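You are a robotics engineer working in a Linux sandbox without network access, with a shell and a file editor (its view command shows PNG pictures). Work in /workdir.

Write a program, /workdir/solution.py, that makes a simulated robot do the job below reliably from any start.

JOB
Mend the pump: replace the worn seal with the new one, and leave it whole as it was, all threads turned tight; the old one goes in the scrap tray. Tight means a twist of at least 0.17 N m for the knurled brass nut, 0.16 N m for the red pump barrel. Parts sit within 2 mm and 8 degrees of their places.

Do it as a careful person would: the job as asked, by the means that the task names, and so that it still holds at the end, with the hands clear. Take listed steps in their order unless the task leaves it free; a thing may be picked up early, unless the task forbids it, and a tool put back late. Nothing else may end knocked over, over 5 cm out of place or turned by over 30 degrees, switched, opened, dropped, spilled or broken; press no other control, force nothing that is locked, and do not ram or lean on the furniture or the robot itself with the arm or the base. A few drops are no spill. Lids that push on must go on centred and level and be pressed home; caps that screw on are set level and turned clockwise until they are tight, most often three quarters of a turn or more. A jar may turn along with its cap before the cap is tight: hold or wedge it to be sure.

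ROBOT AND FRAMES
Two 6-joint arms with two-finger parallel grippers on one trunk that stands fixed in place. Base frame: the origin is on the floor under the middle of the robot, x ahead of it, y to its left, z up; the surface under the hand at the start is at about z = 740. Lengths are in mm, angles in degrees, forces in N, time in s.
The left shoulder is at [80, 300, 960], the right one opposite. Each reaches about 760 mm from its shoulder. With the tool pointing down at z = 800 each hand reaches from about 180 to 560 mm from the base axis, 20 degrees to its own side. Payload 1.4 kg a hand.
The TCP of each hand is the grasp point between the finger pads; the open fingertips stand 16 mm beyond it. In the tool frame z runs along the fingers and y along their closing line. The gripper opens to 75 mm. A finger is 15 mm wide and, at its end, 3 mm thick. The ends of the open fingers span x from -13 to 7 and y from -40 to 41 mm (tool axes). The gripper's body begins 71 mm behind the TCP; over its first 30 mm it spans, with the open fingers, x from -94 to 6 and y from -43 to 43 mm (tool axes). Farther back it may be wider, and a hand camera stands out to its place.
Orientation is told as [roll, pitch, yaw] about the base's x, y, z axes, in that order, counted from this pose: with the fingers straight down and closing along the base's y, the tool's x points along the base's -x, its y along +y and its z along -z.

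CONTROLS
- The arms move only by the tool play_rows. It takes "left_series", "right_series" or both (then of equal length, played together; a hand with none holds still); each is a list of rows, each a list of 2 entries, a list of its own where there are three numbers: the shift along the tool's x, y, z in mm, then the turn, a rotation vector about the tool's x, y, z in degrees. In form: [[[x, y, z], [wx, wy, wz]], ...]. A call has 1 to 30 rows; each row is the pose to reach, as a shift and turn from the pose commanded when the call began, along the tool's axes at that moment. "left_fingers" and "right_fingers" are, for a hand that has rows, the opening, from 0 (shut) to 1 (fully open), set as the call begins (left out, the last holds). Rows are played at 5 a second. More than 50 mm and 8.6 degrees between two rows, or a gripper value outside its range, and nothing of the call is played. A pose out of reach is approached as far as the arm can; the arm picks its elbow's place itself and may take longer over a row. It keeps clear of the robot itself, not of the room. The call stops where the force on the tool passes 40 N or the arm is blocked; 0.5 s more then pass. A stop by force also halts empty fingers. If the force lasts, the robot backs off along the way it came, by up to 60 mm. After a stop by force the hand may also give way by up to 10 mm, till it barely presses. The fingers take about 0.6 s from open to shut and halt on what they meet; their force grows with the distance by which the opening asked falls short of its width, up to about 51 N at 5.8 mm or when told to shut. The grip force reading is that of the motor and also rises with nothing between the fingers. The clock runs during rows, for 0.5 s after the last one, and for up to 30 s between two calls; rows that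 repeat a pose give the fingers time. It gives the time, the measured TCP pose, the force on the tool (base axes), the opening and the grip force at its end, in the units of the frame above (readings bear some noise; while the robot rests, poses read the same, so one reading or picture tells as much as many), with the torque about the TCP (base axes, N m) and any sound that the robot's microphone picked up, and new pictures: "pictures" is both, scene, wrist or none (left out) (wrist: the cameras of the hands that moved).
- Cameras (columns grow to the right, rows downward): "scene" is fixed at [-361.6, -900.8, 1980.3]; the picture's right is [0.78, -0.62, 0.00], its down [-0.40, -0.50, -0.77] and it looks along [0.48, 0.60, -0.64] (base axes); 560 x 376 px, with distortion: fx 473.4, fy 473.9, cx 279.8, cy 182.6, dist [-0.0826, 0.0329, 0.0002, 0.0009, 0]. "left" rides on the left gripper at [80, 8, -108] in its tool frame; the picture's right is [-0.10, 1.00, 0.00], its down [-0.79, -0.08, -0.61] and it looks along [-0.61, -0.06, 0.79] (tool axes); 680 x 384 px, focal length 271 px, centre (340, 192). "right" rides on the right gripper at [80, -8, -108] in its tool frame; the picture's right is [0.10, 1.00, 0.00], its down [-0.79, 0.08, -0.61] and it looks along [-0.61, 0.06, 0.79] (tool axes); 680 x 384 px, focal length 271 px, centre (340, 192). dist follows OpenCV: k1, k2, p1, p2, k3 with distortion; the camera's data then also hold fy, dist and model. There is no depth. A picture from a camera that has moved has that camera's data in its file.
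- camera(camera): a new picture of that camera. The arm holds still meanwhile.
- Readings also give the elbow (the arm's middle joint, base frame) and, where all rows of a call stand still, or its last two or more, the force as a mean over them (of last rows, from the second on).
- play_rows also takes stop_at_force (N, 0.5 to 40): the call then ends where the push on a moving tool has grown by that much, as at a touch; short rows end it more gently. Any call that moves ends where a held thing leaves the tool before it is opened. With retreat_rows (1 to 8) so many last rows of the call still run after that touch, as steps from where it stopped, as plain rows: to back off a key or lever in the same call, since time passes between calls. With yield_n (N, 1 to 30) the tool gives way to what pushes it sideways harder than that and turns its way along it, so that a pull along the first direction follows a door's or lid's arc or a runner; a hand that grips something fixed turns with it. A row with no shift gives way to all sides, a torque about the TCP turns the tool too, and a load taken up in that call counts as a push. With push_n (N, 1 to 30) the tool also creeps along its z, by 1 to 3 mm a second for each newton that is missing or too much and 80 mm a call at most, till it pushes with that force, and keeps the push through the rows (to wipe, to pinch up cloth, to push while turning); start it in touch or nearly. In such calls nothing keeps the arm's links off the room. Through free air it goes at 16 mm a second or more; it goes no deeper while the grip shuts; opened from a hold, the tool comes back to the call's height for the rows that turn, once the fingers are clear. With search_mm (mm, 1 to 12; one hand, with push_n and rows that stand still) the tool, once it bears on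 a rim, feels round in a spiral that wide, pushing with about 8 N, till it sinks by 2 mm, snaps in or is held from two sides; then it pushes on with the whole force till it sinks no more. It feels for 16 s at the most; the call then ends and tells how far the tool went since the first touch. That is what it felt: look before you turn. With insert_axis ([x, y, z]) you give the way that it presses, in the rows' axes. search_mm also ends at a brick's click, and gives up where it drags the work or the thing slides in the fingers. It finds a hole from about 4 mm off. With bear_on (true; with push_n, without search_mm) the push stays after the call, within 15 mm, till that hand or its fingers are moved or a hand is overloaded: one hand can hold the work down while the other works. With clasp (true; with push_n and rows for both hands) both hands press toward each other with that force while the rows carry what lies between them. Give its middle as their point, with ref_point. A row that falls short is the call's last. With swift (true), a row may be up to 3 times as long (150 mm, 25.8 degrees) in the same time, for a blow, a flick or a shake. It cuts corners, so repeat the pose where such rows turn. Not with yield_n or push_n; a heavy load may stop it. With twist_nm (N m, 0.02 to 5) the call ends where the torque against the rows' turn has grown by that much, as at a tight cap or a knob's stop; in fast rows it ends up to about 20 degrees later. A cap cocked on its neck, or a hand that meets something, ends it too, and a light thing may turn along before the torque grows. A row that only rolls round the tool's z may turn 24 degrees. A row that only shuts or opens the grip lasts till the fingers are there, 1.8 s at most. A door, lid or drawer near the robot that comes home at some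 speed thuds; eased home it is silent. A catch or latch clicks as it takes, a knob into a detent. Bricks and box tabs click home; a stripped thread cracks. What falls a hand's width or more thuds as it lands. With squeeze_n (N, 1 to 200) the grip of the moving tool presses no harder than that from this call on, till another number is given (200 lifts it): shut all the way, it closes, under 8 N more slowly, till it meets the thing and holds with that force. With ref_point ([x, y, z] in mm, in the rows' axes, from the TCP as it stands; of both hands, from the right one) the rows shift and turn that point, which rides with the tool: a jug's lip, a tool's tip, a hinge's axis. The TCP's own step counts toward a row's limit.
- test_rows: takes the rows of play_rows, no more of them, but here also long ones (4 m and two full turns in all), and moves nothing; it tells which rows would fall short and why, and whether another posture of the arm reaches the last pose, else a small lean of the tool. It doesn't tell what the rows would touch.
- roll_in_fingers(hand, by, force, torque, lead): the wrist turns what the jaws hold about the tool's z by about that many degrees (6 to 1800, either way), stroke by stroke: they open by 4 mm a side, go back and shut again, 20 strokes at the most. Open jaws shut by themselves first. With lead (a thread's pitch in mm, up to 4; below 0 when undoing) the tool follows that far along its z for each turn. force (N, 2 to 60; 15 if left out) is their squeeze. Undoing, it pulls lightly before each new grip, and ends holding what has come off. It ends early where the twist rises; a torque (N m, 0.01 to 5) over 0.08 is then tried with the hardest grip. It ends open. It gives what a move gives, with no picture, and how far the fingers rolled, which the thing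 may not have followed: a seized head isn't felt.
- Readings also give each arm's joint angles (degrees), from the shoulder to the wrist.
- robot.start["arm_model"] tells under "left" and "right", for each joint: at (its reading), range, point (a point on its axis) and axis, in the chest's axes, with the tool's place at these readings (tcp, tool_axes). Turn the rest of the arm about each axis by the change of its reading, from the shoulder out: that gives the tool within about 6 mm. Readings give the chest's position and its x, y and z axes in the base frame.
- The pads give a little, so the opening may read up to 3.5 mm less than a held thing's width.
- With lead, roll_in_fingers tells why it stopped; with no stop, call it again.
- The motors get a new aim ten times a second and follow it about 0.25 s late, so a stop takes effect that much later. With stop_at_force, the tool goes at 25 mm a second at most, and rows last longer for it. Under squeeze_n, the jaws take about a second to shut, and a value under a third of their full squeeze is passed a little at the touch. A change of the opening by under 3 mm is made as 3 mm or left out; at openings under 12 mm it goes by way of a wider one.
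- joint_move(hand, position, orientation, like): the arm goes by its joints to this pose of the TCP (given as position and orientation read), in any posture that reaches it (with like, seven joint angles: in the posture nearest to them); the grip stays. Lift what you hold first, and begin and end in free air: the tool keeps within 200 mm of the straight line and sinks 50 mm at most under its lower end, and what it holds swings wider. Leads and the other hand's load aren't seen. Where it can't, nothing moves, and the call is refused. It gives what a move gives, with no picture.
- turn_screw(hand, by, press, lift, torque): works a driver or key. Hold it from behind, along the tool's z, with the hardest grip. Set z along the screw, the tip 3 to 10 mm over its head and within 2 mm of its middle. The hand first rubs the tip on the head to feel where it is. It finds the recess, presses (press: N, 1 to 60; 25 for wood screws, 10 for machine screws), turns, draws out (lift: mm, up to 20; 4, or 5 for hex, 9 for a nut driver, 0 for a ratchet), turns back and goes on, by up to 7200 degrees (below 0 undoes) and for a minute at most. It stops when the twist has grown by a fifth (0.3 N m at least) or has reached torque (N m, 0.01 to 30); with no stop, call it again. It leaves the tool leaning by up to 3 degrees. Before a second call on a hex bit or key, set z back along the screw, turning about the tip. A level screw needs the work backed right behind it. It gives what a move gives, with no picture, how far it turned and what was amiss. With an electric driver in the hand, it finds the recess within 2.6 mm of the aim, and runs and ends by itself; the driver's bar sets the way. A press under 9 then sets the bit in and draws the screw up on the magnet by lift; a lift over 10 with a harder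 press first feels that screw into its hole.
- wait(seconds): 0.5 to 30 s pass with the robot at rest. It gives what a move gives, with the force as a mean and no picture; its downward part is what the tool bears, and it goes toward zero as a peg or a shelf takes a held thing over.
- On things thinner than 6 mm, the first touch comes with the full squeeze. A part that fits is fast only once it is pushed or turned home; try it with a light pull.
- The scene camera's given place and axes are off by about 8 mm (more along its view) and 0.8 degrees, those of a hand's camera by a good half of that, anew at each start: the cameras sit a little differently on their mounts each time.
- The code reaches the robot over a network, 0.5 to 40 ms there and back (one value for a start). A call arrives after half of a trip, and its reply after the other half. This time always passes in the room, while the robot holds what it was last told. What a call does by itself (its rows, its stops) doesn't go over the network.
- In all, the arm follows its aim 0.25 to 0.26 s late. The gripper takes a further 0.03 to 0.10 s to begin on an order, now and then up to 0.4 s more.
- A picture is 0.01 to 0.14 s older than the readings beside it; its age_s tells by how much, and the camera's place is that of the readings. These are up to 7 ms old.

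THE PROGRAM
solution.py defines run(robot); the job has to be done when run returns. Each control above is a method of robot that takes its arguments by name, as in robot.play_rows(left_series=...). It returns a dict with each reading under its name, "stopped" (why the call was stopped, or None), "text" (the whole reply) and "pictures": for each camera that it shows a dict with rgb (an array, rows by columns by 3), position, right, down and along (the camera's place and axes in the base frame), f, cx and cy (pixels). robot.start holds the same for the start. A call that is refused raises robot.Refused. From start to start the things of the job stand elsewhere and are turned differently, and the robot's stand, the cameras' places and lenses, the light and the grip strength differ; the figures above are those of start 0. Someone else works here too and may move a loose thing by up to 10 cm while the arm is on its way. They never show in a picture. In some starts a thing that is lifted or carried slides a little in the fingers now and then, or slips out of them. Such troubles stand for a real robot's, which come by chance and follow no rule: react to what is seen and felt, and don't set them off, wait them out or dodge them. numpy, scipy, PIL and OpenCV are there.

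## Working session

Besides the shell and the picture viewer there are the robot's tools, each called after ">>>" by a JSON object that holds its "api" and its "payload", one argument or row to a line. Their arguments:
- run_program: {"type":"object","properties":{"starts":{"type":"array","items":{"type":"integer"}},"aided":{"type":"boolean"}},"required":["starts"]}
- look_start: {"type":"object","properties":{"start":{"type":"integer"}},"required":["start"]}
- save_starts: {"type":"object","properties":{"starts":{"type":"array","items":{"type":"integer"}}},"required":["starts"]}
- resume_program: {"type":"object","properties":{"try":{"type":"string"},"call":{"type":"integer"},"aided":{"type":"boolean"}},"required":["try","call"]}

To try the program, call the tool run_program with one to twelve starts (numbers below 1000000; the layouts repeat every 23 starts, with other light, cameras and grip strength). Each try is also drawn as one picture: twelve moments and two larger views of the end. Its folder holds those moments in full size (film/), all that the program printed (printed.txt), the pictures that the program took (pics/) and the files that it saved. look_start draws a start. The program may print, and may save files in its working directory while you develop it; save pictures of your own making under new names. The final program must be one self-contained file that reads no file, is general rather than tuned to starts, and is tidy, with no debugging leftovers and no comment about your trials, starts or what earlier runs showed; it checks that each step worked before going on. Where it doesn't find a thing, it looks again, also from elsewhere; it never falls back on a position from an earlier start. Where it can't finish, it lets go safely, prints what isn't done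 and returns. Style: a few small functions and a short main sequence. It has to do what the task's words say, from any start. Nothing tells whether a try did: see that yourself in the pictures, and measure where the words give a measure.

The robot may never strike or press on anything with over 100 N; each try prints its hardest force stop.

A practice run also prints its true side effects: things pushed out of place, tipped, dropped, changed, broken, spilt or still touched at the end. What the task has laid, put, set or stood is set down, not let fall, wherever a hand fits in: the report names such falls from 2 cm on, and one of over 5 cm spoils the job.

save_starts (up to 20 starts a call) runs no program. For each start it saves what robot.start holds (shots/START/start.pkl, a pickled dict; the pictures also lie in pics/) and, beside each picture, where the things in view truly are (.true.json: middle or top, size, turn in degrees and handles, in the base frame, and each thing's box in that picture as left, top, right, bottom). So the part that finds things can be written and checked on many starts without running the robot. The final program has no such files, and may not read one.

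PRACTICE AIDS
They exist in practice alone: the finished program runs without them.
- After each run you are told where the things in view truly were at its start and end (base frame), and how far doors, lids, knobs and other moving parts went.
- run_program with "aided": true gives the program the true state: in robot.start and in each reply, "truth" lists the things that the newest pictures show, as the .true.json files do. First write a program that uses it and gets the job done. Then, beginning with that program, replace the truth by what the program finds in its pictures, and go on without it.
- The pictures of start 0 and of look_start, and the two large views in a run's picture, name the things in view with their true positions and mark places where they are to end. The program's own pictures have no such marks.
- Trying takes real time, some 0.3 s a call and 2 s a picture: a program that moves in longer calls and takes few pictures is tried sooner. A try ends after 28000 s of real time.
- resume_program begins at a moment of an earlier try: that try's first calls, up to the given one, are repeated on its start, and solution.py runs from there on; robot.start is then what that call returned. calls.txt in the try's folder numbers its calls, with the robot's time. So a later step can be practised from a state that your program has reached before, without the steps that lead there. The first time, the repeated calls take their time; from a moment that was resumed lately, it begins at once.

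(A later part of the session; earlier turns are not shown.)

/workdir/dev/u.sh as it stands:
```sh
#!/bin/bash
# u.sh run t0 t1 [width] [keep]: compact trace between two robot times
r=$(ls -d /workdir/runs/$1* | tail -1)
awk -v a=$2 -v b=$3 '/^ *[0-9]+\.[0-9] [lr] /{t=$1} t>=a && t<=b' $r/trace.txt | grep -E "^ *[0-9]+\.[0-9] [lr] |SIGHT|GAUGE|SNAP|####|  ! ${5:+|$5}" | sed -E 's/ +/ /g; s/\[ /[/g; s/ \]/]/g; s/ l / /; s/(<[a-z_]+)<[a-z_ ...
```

```bash
cd /workdir/dev && ./u.sh 034_start7 447 547 130 "recheck"| grep -v "pic " | head -90
```

```text
 447.0 go<set_down p=[418.8 -55.3 813.6] o[-0.2 -14.3 -46.1] m[2.6 -2.1 7.] Fz=-2.5 T0.01 w=41.4
 fit recheck 0.6 d [3.94 -3.62 -5.46] [0.43 0.44 -0.]
==== SNAP put_on new seal 447.0
 448.7 go<travel p=[409.5 -47.3 914.1] o[-0.1 -14.1 -46.3] m[3.4 -1.6 4.9] Fz=2.3 T-0.05 w=41.4
 452.1 go<travel p=[540.8 -66.5 826.7] o[-0.1 -35.2 -36.9] m[-0.3 -0.5 -5.] Fz=2.9 T-0.02 w=48.5
 fit recheck 1.0 d [-3.61 2.44 2.53] [0.24 -0.14 0.]
 453.2 go<pick p=[539.5 -66. 780.1] o[-0.1 -35.3 -36.9] m[-1.1 0.6 -2.9] Fz=1.7 T-0.03 w=48.5
 fit recheck 1.0 d [-0.78 -0.52 -0.76] [-0.15 -0.5 -0.]
 456.4 shiver<settle p=[537.1 -64.3 769.2] o[-0.1 -34.6 -37.3] m[0.5 -1.6 3.3] Fz=-1.2 T0.01 w=48.5
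 459.5 shiver<settle p=[536.7 -65.6 770.7] o[-0.1 -34.7 -37.3] m[0.9 -0.3 1.8] Fz=-0.9 T0.02 w=48.5
 462.6 shiver<settle p=[538.2 -66. 773.1] o[0.1 -35.3 -37.4] m[-0.6 0.1 -0.6] Fz=0.0 T0.01 w=48.5
 fit recheck 1.0 d [-0.62 -1.08 0.11] [0.06 -0.67 0.]
 464.2 go<pick p=[536. -67.5 758.4] o[0.2 -35. -37.6] m[1. 0.5 -5.8] Fz=3.2 T-0.02 w=48.5
 465.3 pick<fetch p=[538.5 -67.4 758.8] o[0.2 -35.5 -37.5] m[-1.5 0.4 -6.2] Fz=2.2 T0.02 w=24.7
 466.0 grip<pick p=[538.5 -67.4 758.8] o[0.2 -35.5 -37.5] m[-1.5 0.4 -6.2] Fz=1.7 T0.01 w=24.7
 467.5 go<pick o[0.2 -34. -37.6] m[2.1 -1.7 9.3] Fz=-2.8 T-0.01 w=24.5 part=[539.5 -68.7 42.4]
 469.3 go<travel o[0.3 -34.4 -37.2] m[-2. -3.8 7.7] Fz=-2.0 T-0.02 w=24.5 part=[534.2 -59.2 154.3]
 472.0 go<travel o[0.6 -34.9 -5.2] m[1.7 -1.5 3.5] Fz=-0.2 T-0.14 w=24.5 part=[478.7 109.8 158.5]
 472.8 go<travel o[0.6 -34.5 -5.2] m[3.3 -1.7 6.2] Fz=-3.8 T-0.07 w=24.7 part=[476.2 110.1 155.7]
 476.1 go<travel o[0. -8.4 -10.] m[-1.4 0.4 0.8] Fz=1.0 T0.03 w=24.7 part=[294.4 290.8 210.]
 476.9 go<travel o[0. -8.4 -10.] m[-1.5 0.4 0.8] Fz=0.8 T0.03 w=24.7 part=[295.2 290.6 207.]
 479.4 go<travel o[0.1 -14.5 -25.2] m[1.4 -0.4 3.3] Fz=-1.6 T-0.05 w=24.7 part=[324.4 132.3 224.1]
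 480.3 go<travel o[0.1 -14.5 -25.2] m[1.4 -0.4 3.3] Fz=-1.8 T-0.05 w=24.7 part=[324.4 132.3 224.1]
 483.8 go<travel o[-0.1 -35.1 -54.9] m[-0.4 0.2 0.5] Fz=3.3 T0.11 w=24.7 part=[320.3 179.9 31.4]
 486.9 go<set_down o[0.2 -35.4 -55.3] m[0.9 -1.5 0.4] Fz=3.0 T-0.01 w=20.1 part=[319.1 181.6 -6.4]
 488.1 relax<set_down o[0.3 -35.5 -55.4] m[-0.3 0.1 -0.1] Fz=0.5 T0.03 w=17.9 part=[319.4 181.4 -6.3]
 489.0 release<set_down p=[314.4 188.8 756.6] o[0.3 -35.5 -55.4] m[-0.3 0.1 -0.1] Fz=-0.9 T0.01 w=40.1
 490.8 go<set_down p=[314.9 187.3 822.8] o[0. -35.5 -55.1] m[0.1 0.1 0.1] Fz=-3.9 T-0.06 w=40.1
 fit recheck 1.0 d [-2.33 2.85 0.24] [0.09 0.03 0.]
 492.1 go<travel p=[315. 186.2 918.3] o[-0.1 -35.5 -55.] m[-0. 1.2 0.2] Fz=-4.4 T-0.1 w=40.1
 495.9 go<travel p=[316.8 186.3 823.4] o[-0.1 -14.8 -85.1] m[0.5 0.2 -1.1] Fz=3.2 T0.03 w=48.1
 fit recheck 0.94 d [-0. 1.36 3.53] [0.06 -0.1 0.]
 497.1 go<pick p=[319.3 188.9 778.7] o[-0.1 -14.7 -84.9] m[-1.7 0.1 -0.1] Fz=3.8 T-0.02 w=48.1
 fit recheck 0.97 d [-0.28 0.61 -0.81] [0.35 -0.15 -0.]
 500.2 shiver<settle p=[320.2 188.6 775.8] o[0.5 -15.2 -84.6] m[-2.8 1. -2.2] Fz=-0.1 T0.0 w=48.1
 503.3 shiver<settle p=[318.5 189.3 774.9] o[0.2 -15.2 -84.6] m[-1.1 0.3 -1.2] Fz=0.2 T0.0 w=48.1
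 fit recheck 0.97 d [-0.12 -0.78 -0.21] [0.3 0.06 0.]
 505.1 go<pick p=[316.6 188.7 758.9] o[-0.1 -14.8 -84.7] m[0.6 0.2 -5.4] Fz=8.9 T-0.1 w=48.1
 506.2 pick<fetch p=[319.2 188.3 758.7] o[0.5 -15. -84.8] m[-2. 0.6 -5.3] Fz=7.6 T-0.04 w=25.5
 506.9 grip<pick p=[319.2 188.3 758.7] o[0.5 -15. -84.8] m[-2. 0.6 -5.3] Fz=7.5 T-0.02 w=25.5
 508.4 go<pick o[-0.1 -14.8 -84.6] m[0.9 -0.5 1.1] Fz=-3.0 T-0.04 w=25.3 part=[316.6 185.8 51.4]
 510.0 go<travel o[-0.1 -14.8 -84.5] m[-0.5 -1.2 1.8] Fz=-3.5 T0.04 w=25.3 part=[318. 186.5 160.2]
 513.3 go<travel o[-0.2 -15.2 -5.] m[0.1 1.5 -0.7] Fz=-1.8 T0.02 w=25.3 part=[480.4 106.6 162.7]
==== SNAP slip_on new seal 513.3
 516.9 r go<watch p=[523.8 -69.5 951.4] o[-0.1 -30.1 54.9] m[0.7 0.8 -1.] Fz=-3.7 T-0.06 w=0.0
 SIGHT [3.04 0.62 154.62] tilt [-0.3 0.26] T 480, 106, 898.0 t1
 520.2 shiver<settle o[-0. -14.7 -5.1] m[1. 0.3 1.1] Fz=-0.2 T-0.02 w=25.3 part=[479.4 107.8 153.9]
 SIGHT [-1.5 -2.27 153.21] tilt [0.1 0.13] T 476, 103, 897.0 t1
 523.5 shiver<trim o[1.1 -14.8 -5.3] m[0.1 0.1 -0.6] Fz=0.8 T0.0 w=25.3 part=[481. 107.9 145.6]
 SIGHT [0.62 -0.34 145.86] tilt [0.96 0.15] T 478, 105, 889.0 t2
 525.3 sink<land o[1.2 -13.9 -5.3] m[0.2 -0.1 -2.] Fz=-0.2 T-0.01 w=25.3 part=[479.8 108.5 141.]
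 528.5 shiver<trim o[1.3 -14. -5.5] m[0.4 0.3 -0.4] Fz=-0.6 T0.0 w=25.3 part=[479.4 108.2 141.4]
 530.2 sink<land o[1.2 -13.8 -5.5] m[-0.1 0.2 -1.4] Fz=-1.2 T-0.02 w=25.3 part=[479.2 108.1 141.3]
 533.3 shiver<trim o[1. -13.7 -5.5] m[0.7 0.4 0.2] Fz=1.5 T0.01 w=25.3 part=[478.5 107.6 141.1]
 535.0 sink<land o[1.1 -13.7 -5.6] m[0.1 0.6 -1.3] Fz=0.5 T0.02 w=25.1 part=[478.2 107.1 140.9]
 538.1 shiver<trim o[1.4 -13.8 -5.7] m[-0.3 -0.7 0.4] Fz=-2.5 T0.0 w=25.1 part=[478.5 107.9 140.5]
 539.8 sink<land o[1.3 -13.8 -5.7] m[-0.1 0.4 -1.4] Fz=-0.1 T-0.01 w=25.1 part=[478.4 107.6 140.4]
 543.0 shiver<trim o[1.3 -13.8 -5.9] m[0.2 0.4 -0.2] Fz=-3.1 T-0.02 w=25.1 part=[478.2 107.2 140.6]
 SIGHT [-1.19 -0. 141.52] tilt [1.42 1.06] T 477, 105, 885.0 t4
 543.8 relax<slip_on o[1.3 -13.8 -5.6] m[0. -0.2 -0.1] Fz=-0.8 T0.0 w=25.3 part=[479.3 108.4 141.6]
 544.5 slip_on<put_on o[1.3 -13.8 -5.6] m[0. -0.2 0.] Fz=-0.3 T0.0 w=25.3 part=[479.3 108.4 141.5]
 546.7 go<swing o[0.4 -14.6 -5.2] m[0. 0. 0.] Fz=1.4 T-0.02 w=0.0 part=[479.5 106.9 152.8]
 ! stopped in row 3 (left hand): the held thing left the tool
#### Setback: the new seal slipped from the fingers
==== SNAP recover new seal 546.7
```

```bash
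cd /workdir/dev && f() { ./u.sh "$@" | sed -E 's/ o\[[^]]*\]//; s/ m\[[^]]*\]//; s/ T-?0\.[0-9]+//; s/ part=\[[^ ]* [^ ]* / z[/; s/tilt \[[^]]*\] //; s/shiver<//; s/<land//' | tr '\n' '|' | sed 's/| SIGHT/\n SIGHT/g'; echo; }; echo 0; f 034_start0 441 526; echo 22;  f 034_start22 457 503; echo 2; f 034_start2 524 690
```

```text
0
 441.5 r go<watch p=[491.7 20.2 952.3] Fz=-5.3 w=0.0
 SIGHT [-1.61 1.33 156.22] T 475, 207, 901.0 t1
 SIGHT [-1.63 1.28 156.31] T 475, 207, 901.0 t1| 445.1 trim Fz=-0.1 w=24.0 z[143.7]
 SIGHT [0.98 0.8 144.18] T 477, 206, 889.0 t1| 448.4 trim Fz=-0.3 w=24.0 z[144.6]
 SIGHT [-0.02 -0.25 144.26] T 476, 205, 889.0 t2| 451.6 trim Fz=-0.3 w=24.0 z[144.1]
 SIGHT [0.75 -0.27 144.01] T 477, 205, 889.0 t1| 453.5 sink Fz=-1.1 w=24.2 z[139.5]| 456.6 trim Fz=1.3 w=24.2 z[140.]| 458.4 sink Fz=1.5 w=24.2 z[139.6]| 461.5 trim Fz=-0.4 w=24.2 z[140.]| 463.2 sink Fz=1.9 w=24.2 z[139.6]| 466.3 trim Fz=1.1 w=24.0 z[139.9]| 468.1 sink Fz=0.5 w=24.2 z[139.6]| 471.2 trim Fz=1.4 w=24.2 z[140.]
 SIGHT [0.07 0.03 140.44] T 477, 205, 885.0 t0| 472.1 relax<slip_on Fz=0.7 w=24.2 z[140.4]| 472.8 slip_on<put_on Fz=-0.8 w=24.0 z[140.4]| 473.9 go<swing Fz=-3.1 w=24.2 z[142.3]| 474.8 go<slide Fz=-4.4 w=24.0 z[161.6]| 475.6 r go<watch p=[491.9 20.5 952.2] Fz=-4.7 w=0.0
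 SIGHT [-0.6 -0.22 158.21] T 476, 205, 902.0 t2| 479.0 settle Fz=-0.6 w=24.0 z[153.1]
 SIGHT [-0.07 -2.3 153.16] T 476, 203, 898.0 t3| 482.2 trim Fz=0.6 w=24.0 z[145.5]
 SIGHT [0.68 -0.43 145.62] T 477, 205, 891.0 t2| 484.1 sink Fz=0.9 w=24.0 z[140.2]| 487.2 trim Fz=0.6 w=24.0 z[140.7]| 488.9 sink Fz=0.9 w=24.0 z[140.4]| 492.1 trim Fz=0.4 w=24.0 z[140.7]| 493.8 sink Fz=3.0 w=24.0 z[140.5]| 496.9 trim Fz=0.7 w=24.0 z[140.7]| 498.6 sink Fz=1.5 w=24.0 z[140.3]| 501.8 trim Fz=0.3 w=24.0 z[140.7]
 SIGHT [-0.44 0.13 139.83] T 476, 205, 885.0 t6| 502.6 relax<slip_on Fz=-0.6 w=24.0 z[139.9]| 503.4 slip_on<put_on Fz=0.2 w=24.0 z[139.8]| 506.3 go<swing Fz=-4.3 w=27.5 z[143.5]| 507.2 go<slide Fz=-4.1 w=27.5 z[152.3]| 507.9 r go<watch p=[492.4 21.3 948.7] Fz=0.6 w=0.0
 SIGHT [-0.72 -0.84 159.29] T 476, 204, 903.0 t7| 511.6 settle Fz=0.6 w=27.5 z[158.5]| 514.7 settle Fz=0.7 w=27.5 z[152.8]
 SIGHT [0.45 -0.24 145.36] T 477, 205, 889.0 t0| 516.5 sink Fz=0.4 w=27.5 z[141.1]| 519.7 trim Fz=0.9 w=27.5 z[141.4]
 SIGHT [-0.64 -0.17 141.76] T 476, 205, 886.0 t0| 521.0 press<push_home Fz=2.0 w=26.8 z[141.6]| 521.8 go<press Fz=6.1 w=26.8 z[140.]| 522.6 go<press Fz=7.3 w=26.8 z[137.1]| 523.4 go<press Fz=11.9 w=26.8 z[132.3]| 525.4 go<press Fz=16.7 w=26.8 z[117.4]|
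22
 457.6 r go<watch p=[542.5 -30.7 951.5] Fz=-5.0 w=0.0
 SIGHT [2.63 0.84 163.7] T 529, 156, 908.0 t1| 461.0 settle Fz=-0.6 w=25.5 z[153.]
 SIGHT [0.4 -1.36 152.71] T 527, 154, 897.0 t1| 464.3 trim Fz=-0.5 w=25.5 z[143.6]
 SIGHT [1.21 -0.9 143.94] T 528, 154, 888.0 t1| 467.6 trim Fz=1.9 w=25.5 z[143.7]
 SIGHT [1.26 -0.05 142.75] T 528, 155, 887.0 t2| 470.9 trim Fz=0.4 w=25.5 z[142.2]
 SIGHT [0.99 -0.21 142.66] T 528, 155, 887.0 t2| 474.1 trim Fz=-0.5 w=25.5 z[143.4]
 SIGHT [0.4 -1.41 143.55] T 527, 154, 888.0 t2| 477.4 trim Fz=0.1 w=25.5 z[144.]
 SIGHT [0.54 0.21 143.27] T 527, 155, 888.0 t1| 479.3 sink Fz=1.0 w=25.5 z[139.6]| 484.4 trim Fz=3.4 w=27.6 z[141.1]
 SIGHT [-0.07 0.1 140.61] T 527, 155, 885.0 t1| 485.8 press<push_home Fz=0.9 w=26.9 z[140.2]| 486.5 go<press Fz=6.3 w=26.9 z[140.3]| 487.4 go<press Fz=4.5 w=26.9 z[140.6]| 488.3 go<press Fz=8.1 w=26.9 z[137.5]| 490.5 go<press Fz=18.2 w=26.9 z[119.2]| 491.3 go<press Fz=12.5 w=26.9 z[119.2]| 492.1 go<press Fz=15.2 w=26.9 z[119.]| 493.0 go<press Fz=21.1 w=26.9 z[118.]| 493.8 go<press Fz=25.0 w=26.9 z[116.9]| 494.6 go<press Fz=28.8 w=26.9 z[115.8]| 495.4 go<press Fz=29.3 w=26.9 z[115.9]| 498.6 relax<slip_on Fz=3.4 w=26.9 z[131.5]| 499.9 slip_on<put_on Fz=0.1 w=27.6 z[131.2]| 502.4 go<swing Fz=0.2 w=10.8 z[147.1]| ! stopped in row 5 (left hand): the held thing left the tool|#### Setback: the new seal slipped from the fingers|==== SNAP recover new seal 502.4|
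2
 524.1 go<reach_for p=[522. 150.7 869.6] Fz=-1.1 w=52.1| 527.3 settle p=[524.1 150.6 871.3] Fz=-0.9 w=52.1| 528.4 grip<seize p=[523.9 149.3 871.5] Fz=0.8 w=26.9| 529.2 press<push_home Fz=1.0 w=26.9 z[114.4]| 529.9 go<press Fz=5.4 w=26.9 z[113.3]| 530.6 go<press Fz=0.0 w=26.9 z[113.9]| 531.3 go<press Fz=1.0 w=26.9 z[113.7]| 532.4 relax<inspect Fz=0.7 w=26.9 z[114.5]| 533.3 release<inspect p=[523.9 148.8 871.3] Fz=0.5 w=52.1| 534.0 go<swing p=[523.7 148.1 871.4] Fz=-2.9 w=52.1| 535.0 go<travel p=[524.8 148.1 923.1] Fz=-3.7 w=52.1| 536.7 go<travel p=[521.1 149.2 916.2] Fz=1.4 w=52.1| 540.6 r go<watch p=[545.5 -34.4 955.] Fz=-5.2 w=0.0| GAUGE new seal 117.86 T 527, 155, 860.0 t2| 545.0 r go<unwatch p=[308.7 -358.9 957.5] Fz=3.1 w=0.0|#### Setback: the new seal is not home|==== SNAP recover new seal 545.0| 545.7 r go<unwatch p=[308.3 -358.8 957.1] Fz=1.3 w=0.0| 546.4 relax<inspect p=[520.5 151.9 912.8] Fz=-1.0 w=52.1| 547.1 release<inspect p=[520.5 152. 912.9] Fz=-0.4 w=52.1| 547.9 go<swing p=[520.4 151.6 912.6] Fz=1.2 w=52.1| 548.6 go<travel p=[519.8 152.5 919.4] Fz=-2.7 w=52.1| 550.3 go<travel p=[521.7 151.1 917.] Fz=0.1 w=52.1| 554.3 r go<watch p=[543.6 -33.9 955.1] Fz=-5.8 w=0.0| GAUGE new seal 117.55 T 527, 155, 860.0 t2| 558.6 r go<unwatch p=[308.5 -359.9 955.8] Fz=-0.5 w=0.0|==== SNAP put_on new seal 558.6| 559.3 go<travel p=[522. 151.1 917.3] Fz=0.7 w=52.1| 561.0 go<travel p=[523.9 149.2 909.] Fz=2.9 w=52.1| 562.2 go<reach_for p=[522.1 148.2 873.5] Fz=1.6 w=52.1| 563.3 grip<seize p=[523.2 150.3 872.] Fz=0.7 w=26.9| 564.0 press<push_home Fz=1.6 w=26.9 z[115.1]| 565.0 go<press Fz=4.8 w=26.9 z[113.7]| 565.7 go<press Fz=4.0 w=26.9 z[114.1]| 566.5 go<press Fz=3.6 w=26.9 z[114.3]| 567.2 relax<inspect Fz=-0.4 w=26.9 z[115.2]| 568.1 release<inspect p=[522.5 149.1 872.] Fz=-1.1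 w=52.1| 568.9 go<swing p=[522.6 148.9 871.5] Fz=-0.7 w=52.1| 569.9 go<travel p=[522.3 148.3 919.] Fz=-3.7 w=52.1| 571.6 go<travel p=[521.7 148.9 916.] Fz=1.1 w=52.1| 575.5 r go<watch p=[546. -33.8 956.] Fz=-5.6 w=0.0| GAUGE new seal 117.26 T 527, 155, 860.0 t1| 579.8 r go<unwatch p=[307.2 -360.5 958.3] Fz=2.8 w=0.0|#### Setback: the new seal is not home|==== SNAP recover new seal 579.8| 580.5 r go<unwatch p=[307.3 -360.5 958.2] Fz=1.1 w=0.0| 581.3 relax<inspect p=[519.5 151.4 914.1] Fz=1.0 w=52.1| 582.0 release<inspect p=[519.5 151.5 914.] Fz=1.2 w=52.1| 582.7 go<swing p=[518.2 151.8 912.6] Fz=1.5 w=52.1| 583.5 go<travel p=[518.9 150.8 919.9] Fz=-2.8 w=52.1| 585.3 go<travel p=[522.8 149.9 921.8] Fz=-1.1 w=52.1| 589.2 r go<watch p=[545.2 -36.1 956.2] Fz=-4.9 w=0.0| GAUGE new seal 117.73 T 527, 155, 860.0 t1| 593.5 r go<unwatch p=[307.6 -357.8 957.4] Fz=1.5 w=0.0|==== SNAP put_on new seal 593.5| 594.3 go<travel p=[523.1 149.1 922.7] Fz=-1.9 w=52.1| 596.0 go<travel p=[524.1 149.7 915.9] Fz=2.6 w=52.1| 597.2 go<reach_for p=[523.6 150.7 873.9] Fz=1.6 w=52.1| 598.2 grip<seize p=[522.7 150.4 872.7] Fz=1.7 w=26.9| 598.9 press<push_home Fz=1.8 w=26.9 z[115.6]| 599.7 go<press Fz=5.1 w=26.9 z[113.9]| 600.4 go<press Fz=5.5 w=26.9 z[114.5]| 601.1 go<press Fz=5.8 w=26.9 z[114.4]| 602.0 relax<inspect Fz=2.7 w=26.9 z[115.3]| 603.0 release<inspect p=[522.6 149.9 872.1] Fz=1.2 w=52.1| 603.7 go<swing p=[522.5 149.5 872.] Fz=-0.5 w=52.1| 604.9 go<travel p=[522.8 148.6 918.2] Fz=-4.6 w=52.1| 606.6 go<travel p=[522. 150. 916.5] Fz=0.4 w=52.1| 610.6 r go<watch p=[544.7 -33.5 955.9] Fz=-5.3 w=0.0| GAUGE new seal 117.46 T 527, 155, 860.0 t2| 614.9 r go<unwatch p=[308. -360.1 956.8] Fz=1.6 w=0.0|#### Setback: the new seal is not home|==== SNAP recover new seal 614.9| 615.6 r go<unwatch p=[308.1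 -360.1 956.8] Fz=0.9 w=0.0| 616.4 relax<inspect p=[520.5 152.2 913.3] Fz=-0.1 w=52.1| 617.1 release<inspect p=[520.5 152.2 913.3] Fz=-0.5 w=52.1| 617.8 go<swing p=[520. 152.3 912.9] Fz=-1.0 w=52.1| 618.5 go<travel p=[519.7 152.2 919.2] Fz=-2.9 w=52.1| 620.2 go<travel p=[523.3 150.3 923.6] Fz=-0.5 w=52.1| 624.2 r go<watch p=[544.3 -34.7 957.8] Fz=-2.6 w=0.0| GAUGE new seal 117.25 T 527, 155, 860.0 t2| 628.5 r go<unwatch p=[308.2 -359. 957.6] Fz=1.7 w=0.0|==== SNAP put_on new seal 628.5| 629.2 go<travel p=[523.7 150.4 924.6] Fz=-0.8 w=52.1| 630.9 go<travel p=[524.7 149.8 915.1] Fz=3.7 w=52.1| 632.2 go<reach_for p=[524.2 149.6 878.] Fz=1.9 w=52.1| 635.4 settle p=[523.6 149. 871.8] Fz=-0.2 w=52.1| 638.5 settle p=[525.3 148.1 876.3] Fz=-0.3 w=52.1| 641.6 settle p=[524.4 150.8 873.] Fz=-1.5 w=52.1| 642.6 grip<seize p=[524.1 149.7 873.] Fz=0.6 w=26.9| 643.3 press<push_home Fz=-0.4 w=26.9 z[116.]| 644.0 go<press Fz=8.2 w=26.9 z[114.5]| 644.7 go<press Fz=5.4 w=26.9 z[115.3]| 645.5 go<press Fz=4.8 w=26.9 z[115.1]| 646.4 relax<inspect Fz=2.6 w=26.9 z[115.8]| 647.3 release<inspect p=[524. 150. 872.2] Fz=0.6 w=52.1| 648.0 go<swing p=[523.3 150.3 873.3] Fz=-2.9 w=52.1| 649.0 go<travel p=[522.3 150.2 914.6] Fz=-4.2 w=52.1| 650.7 go<travel p=[521.7 150. 915.5] Fz=0.7 w=52.1| 654.6 r go<watch p=[545.5 -34. 956.] Fz=-5.8 w=0.0| GAUGE new seal 117.21 T 527, 155, 860.0 t2| 658.9 r go<unwatch p=[307.6 -359.1 958.1] Fz=2.7 w=0.0|#### Setback: the new seal is not home|#### Stopped: the new seal keeps going wrong. Not done: put on the new seal, put on the spreader, put on the nut, put on the barre| 659.7 r go<unwatch p=[307.7 -359. 958.1] Fz=0.8 w=0.0| 660.4 go<travel p=[521.1 151.9 913.9] Fz=0.6 w=52.1| 663.9 go<travel p=[298.2 290.7 971.3] Fz=0.1 w=74.9|
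```

```bash
cd /workdir/dev && sed -i 's#r=$(ls -d /workdir/runs/$1\* | tail -1)#r=$(ls -d /workdir/runs/$1* | head -1)#' u.sh && cat > v.sh <<'EOF'
#!/bin/bash
./u.sh "$@" | sed -E 's/ o\[[^]]*\]//; s/ m\[[^]]*\]//; s/ T-?0\.[0-9]+//; s/ part=\[[^ ]* [^ ]* ([^]]*)\]/ z\1/; s/ p=\[[^ ]* [^ ]* ([^]]*)\]/ Z\1/; s/shiver<//; s/<[a-z_]+//; s/Fz=/F/; s/ w=/ w/' | tr '\n' '|' | sed 's/| SIGHT/\n SIGHT/g'; echo
EOF
chmod +x v.sh; ./v.sh 034_start7 563 580; ./v.sh 034_start2 523 722 | sed -E 's/tilt \[[^]]*\] //; s/[0-9]+\.[0-9] (trim|sink|go|settle)/\1/g; s/ w2[45]\.[0-9]//g'; ./v.sh 034_start0 427 436;  ./v.sh 034_start2 510 520
```

```text
 563.5 go Z917.1 F0.3 w51.7| 565.2 go Z911.7 F3.0 w51.7| 566.0 go Z902.9 F1.4 w51.7| 569.2 settle Z899.9 F0.4 w51.7| 570.6 grip Z900.3 F1.2 w27.0| 571.3 press F1.2 w27.2 z143.3| 572.0 go F8.2 w27.2 z142.6| 572.8 go F5.6 w27.2 z142.6| 573.6 go F8.7 w27.2 z140.8| 575.6 go F16.2 w27.0 z119.| 576.4 go F15.5 w27.0 z119.5| 577.3 go F14.6 w27.0 z118.5| 578.1 go F21.3 w27.0 z118.4| 578.9 go F22.8 w27.0 z117.7| 579.7 go F27.2 w27.0 z113.1|
 523.3 r go Z949.2 F-4.6 w0.0
 SIGHT [-0.09 -1.58 164.57] T 477, 54, 908.0 t0| settle F-0.4 z156.4
 SIGHT [-0.72 -2.5 155.98] T 476, 53, 900.0 t0| trim F-0.3 z145.1
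 SIGHT [0.71 -0.18 145.24] T 478, 55, 889.0 t1| sink F1.3 z142.2| trim F-1.4 z143.1| sink F0.7 z141.8| trim F2.3 z142.4| sink F-0.2 z141.| trim F-1.8 z140.7| sink F0.9 z140.2| trim F-0.6 z142.7
 SIGHT [4.87 -0.62 143.6] T 481, 54, 888.0 t8| 550.6 relax F-2.1 z143.6| 551.4 slip_on F-1.8 z143.7| go F2.6 z153.5| go F-2.7 z163.6| 554.7 r go Z951.8 F3.2 w0.0
 SIGHT [-0.8 -0.51 163.76] T 476, 55, 907.0 t8| settle F1.0 z153.1
 SIGHT [0.13 0.5 152.9] T 477, 56, 897.0 t8| trim F0.4 z146.3
 SIGHT [2.65 -1.3 144.99] T 478, 54, 890.0 t8| trim F1.1 z147.1
 SIGHT [2.42 -1.17 148.43] T 479, 54, 892.0 t8| trim F0.0 z143.3
 SIGHT [-0.6 -0.19 143.45] T 476, 55, 887.0 t9| trim F-1.5 z144.5
 SIGHT [1.82 -0.44 144.4] T 478, 55, 888.0 t8| trim F-0.8 z145.8
 SIGHT [1.64 -1.29 144.5] T 477, 54, 890.0 t9| trim F0.2 z146.
 SIGHT [2.12 -0.32 145.97] T 478, 55, 891.0 t8| trim F-1.6 z144.3| sink F-2.0 z140.5| trim F0.2 z142.4| sink F-1.8 z139.3| trim F-0.7 z141.6| sink F-2.7 z138.6| trim F1.1 z140.| sink F1.8 z139.6| trim F-1.5 z140.4
 SIGHT [3.86 -2.62 141.59] T 480, 52, 886.0 t9| 601.7 relax F-0.5 z141.7| 602.4 slip_on F-1.5 z141.6| go F1.1 z151.6| go F-3.0 z164.1| 605.2 r go Z946.5 F-0.8 w0.0
 SIGHT [0.62 1.66 163.23] T 478, 57, 907.0 t8| settle F1.9 z154.4
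 SIGHT [-0.09 -0.12 152.85] T 477, 55, 897.0 t1| trim F0.3 z144.6
 SIGHT [1.81 -0.82 144.54] T 479, 54, 888.0 t2| trim F1.0 z144.7
 SIGHT [0.38 -0.63 144.42] T 478, 55, 888.0 t2| sink F0.1 z141.5| trim F-0.2 z142.2| sink F0.3 z140.8| trim F-0.7 z141.9| sink F1.2 z141.1| trim F-0.2 z142.3| sink F2.1 z142.| trim F-0.1 z142.2
 SIGHT [4.89 -2.64 141.4] T 481, 53, 886.0 t6| 636.0 relax F1.3 z141.5| 636.7 slip_on F1.3 z141.4| go F1.6 z150.4| go F-2.8 z160.| 639.5 r go Z946.5 F-0.1 w0.0
 SIGHT [0.3 0.38 157.93] T 476, 55, 902.0 t7| settle F0.2 z154.8
 SIGHT [-1.7 1.28 152.43] T 476, 56, 896.0 t7| trim F0.5 z146.1
 SIGHT [1.32 -0.73 146.48] T 479, 54, 890.0 t7| trim F-0.6 z147.5
 SIGHT [1.71 -0.68 147.49] T 479, 54, 891.0 t7| trim F0.4 z145.2
 SIGHT [1.71 -1.02 145.41] T 479, 54, 889.0 t7| trim F0.5 z147.6
 SIGHT [0.84 -0.98 147.48] T 478, 54, 891.0 t8| trim F-1.7 z145.
 SIGHT [1.79 -1.17 144.89] T 479, 54, 889.0 t8| trim F-0.7 z146.2
 SIGHT [1.9 -1.08 146.35] T 479, 54, 890.0 t8| trim F-0.1 z148.2| sink F0.8 z140.8| trim F0.9 z141.9| sink F1.0 z141.5| trim F2.6 z142.1| sink F-0.2 z141.5| trim F1.5 z141.9| sink F-1.1 z141.4| trim F-0.3 z141.5
 SIGHT [-0.02 0.02 141.06] T 478, 55, 885.0 t9| 686.2 relax F2.2 z141.1| 687.0 slip_on F0.7 z141.2| go F0.5 w1.2 z151.| ! stopped in row 3 (left hand): the held thing left the tool|#### Setback: the new seal slipped from the fingers|==== SNAP recover new seal 689.2| 692.3 r go Z954.4 F1.5 w0.0| 693.1 relax Z914. F0.6 w0.0| 694.2 release Z914. F0.6 w51.5| go Z914.2 F-1.1 w51.5| go Z918.9 F0.1 w51.5| go Z922.2 F-2.8 w51.5| 700.5 r go Z948.2 F-3.1 w0.0| GAUGE new seal 141.24 T 478, 55, 885.0 t8| 704.1 r go Z954.4 F-1.0 w0.0|==== SNAP put_on new seal 704.1| go Z923. F-2.1 w51.5| go Z913.4 F1.9 w51.5| go Z902.7 F2.2 w51.5| settle Z898.4 F-0.6 w51.5|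 711.6 grip Z898.5 F0.2| 712.3 press F-0.7 w26.8 z141.6| go F1.7 w26.8 z140.7| go F7.5 w26.8 z141.2| go F12.8 w26.8 z140.5| go F14.9 w26.8 z138.| go F13.4 w26.8 z121.9| go F23.9 w26.8 z115.5| go F24.3 w26.8 z117.6| go F16.0 w26.8 z121.| go F7.9 w26.8 z122.9|
 428.3 settle Z776. F0.0 w47.8| 429.9 go Z760.2 F3.8 w47.8| 431.2 pick Z760.2 F2.5 w24.0| 431.9 grip Z760.2 F3.9 w24.0| 433.4 go F-2.5 w24.0 z47.2| 435.0 go F0.8 w24.0 z150.8|
 510.8 settle Z773.5 F0.0 w48.2| 512.4 go Z757.8 F5.0 w48.2| 513.7 pick Z758.1 F4.3 w25.4| 514.5 grip Z758.1 F3.8 w25.4| 516.0 go F-3.8 w25.6 z50.| 517.6 go F-2.8 w25.6 z158.8|
```

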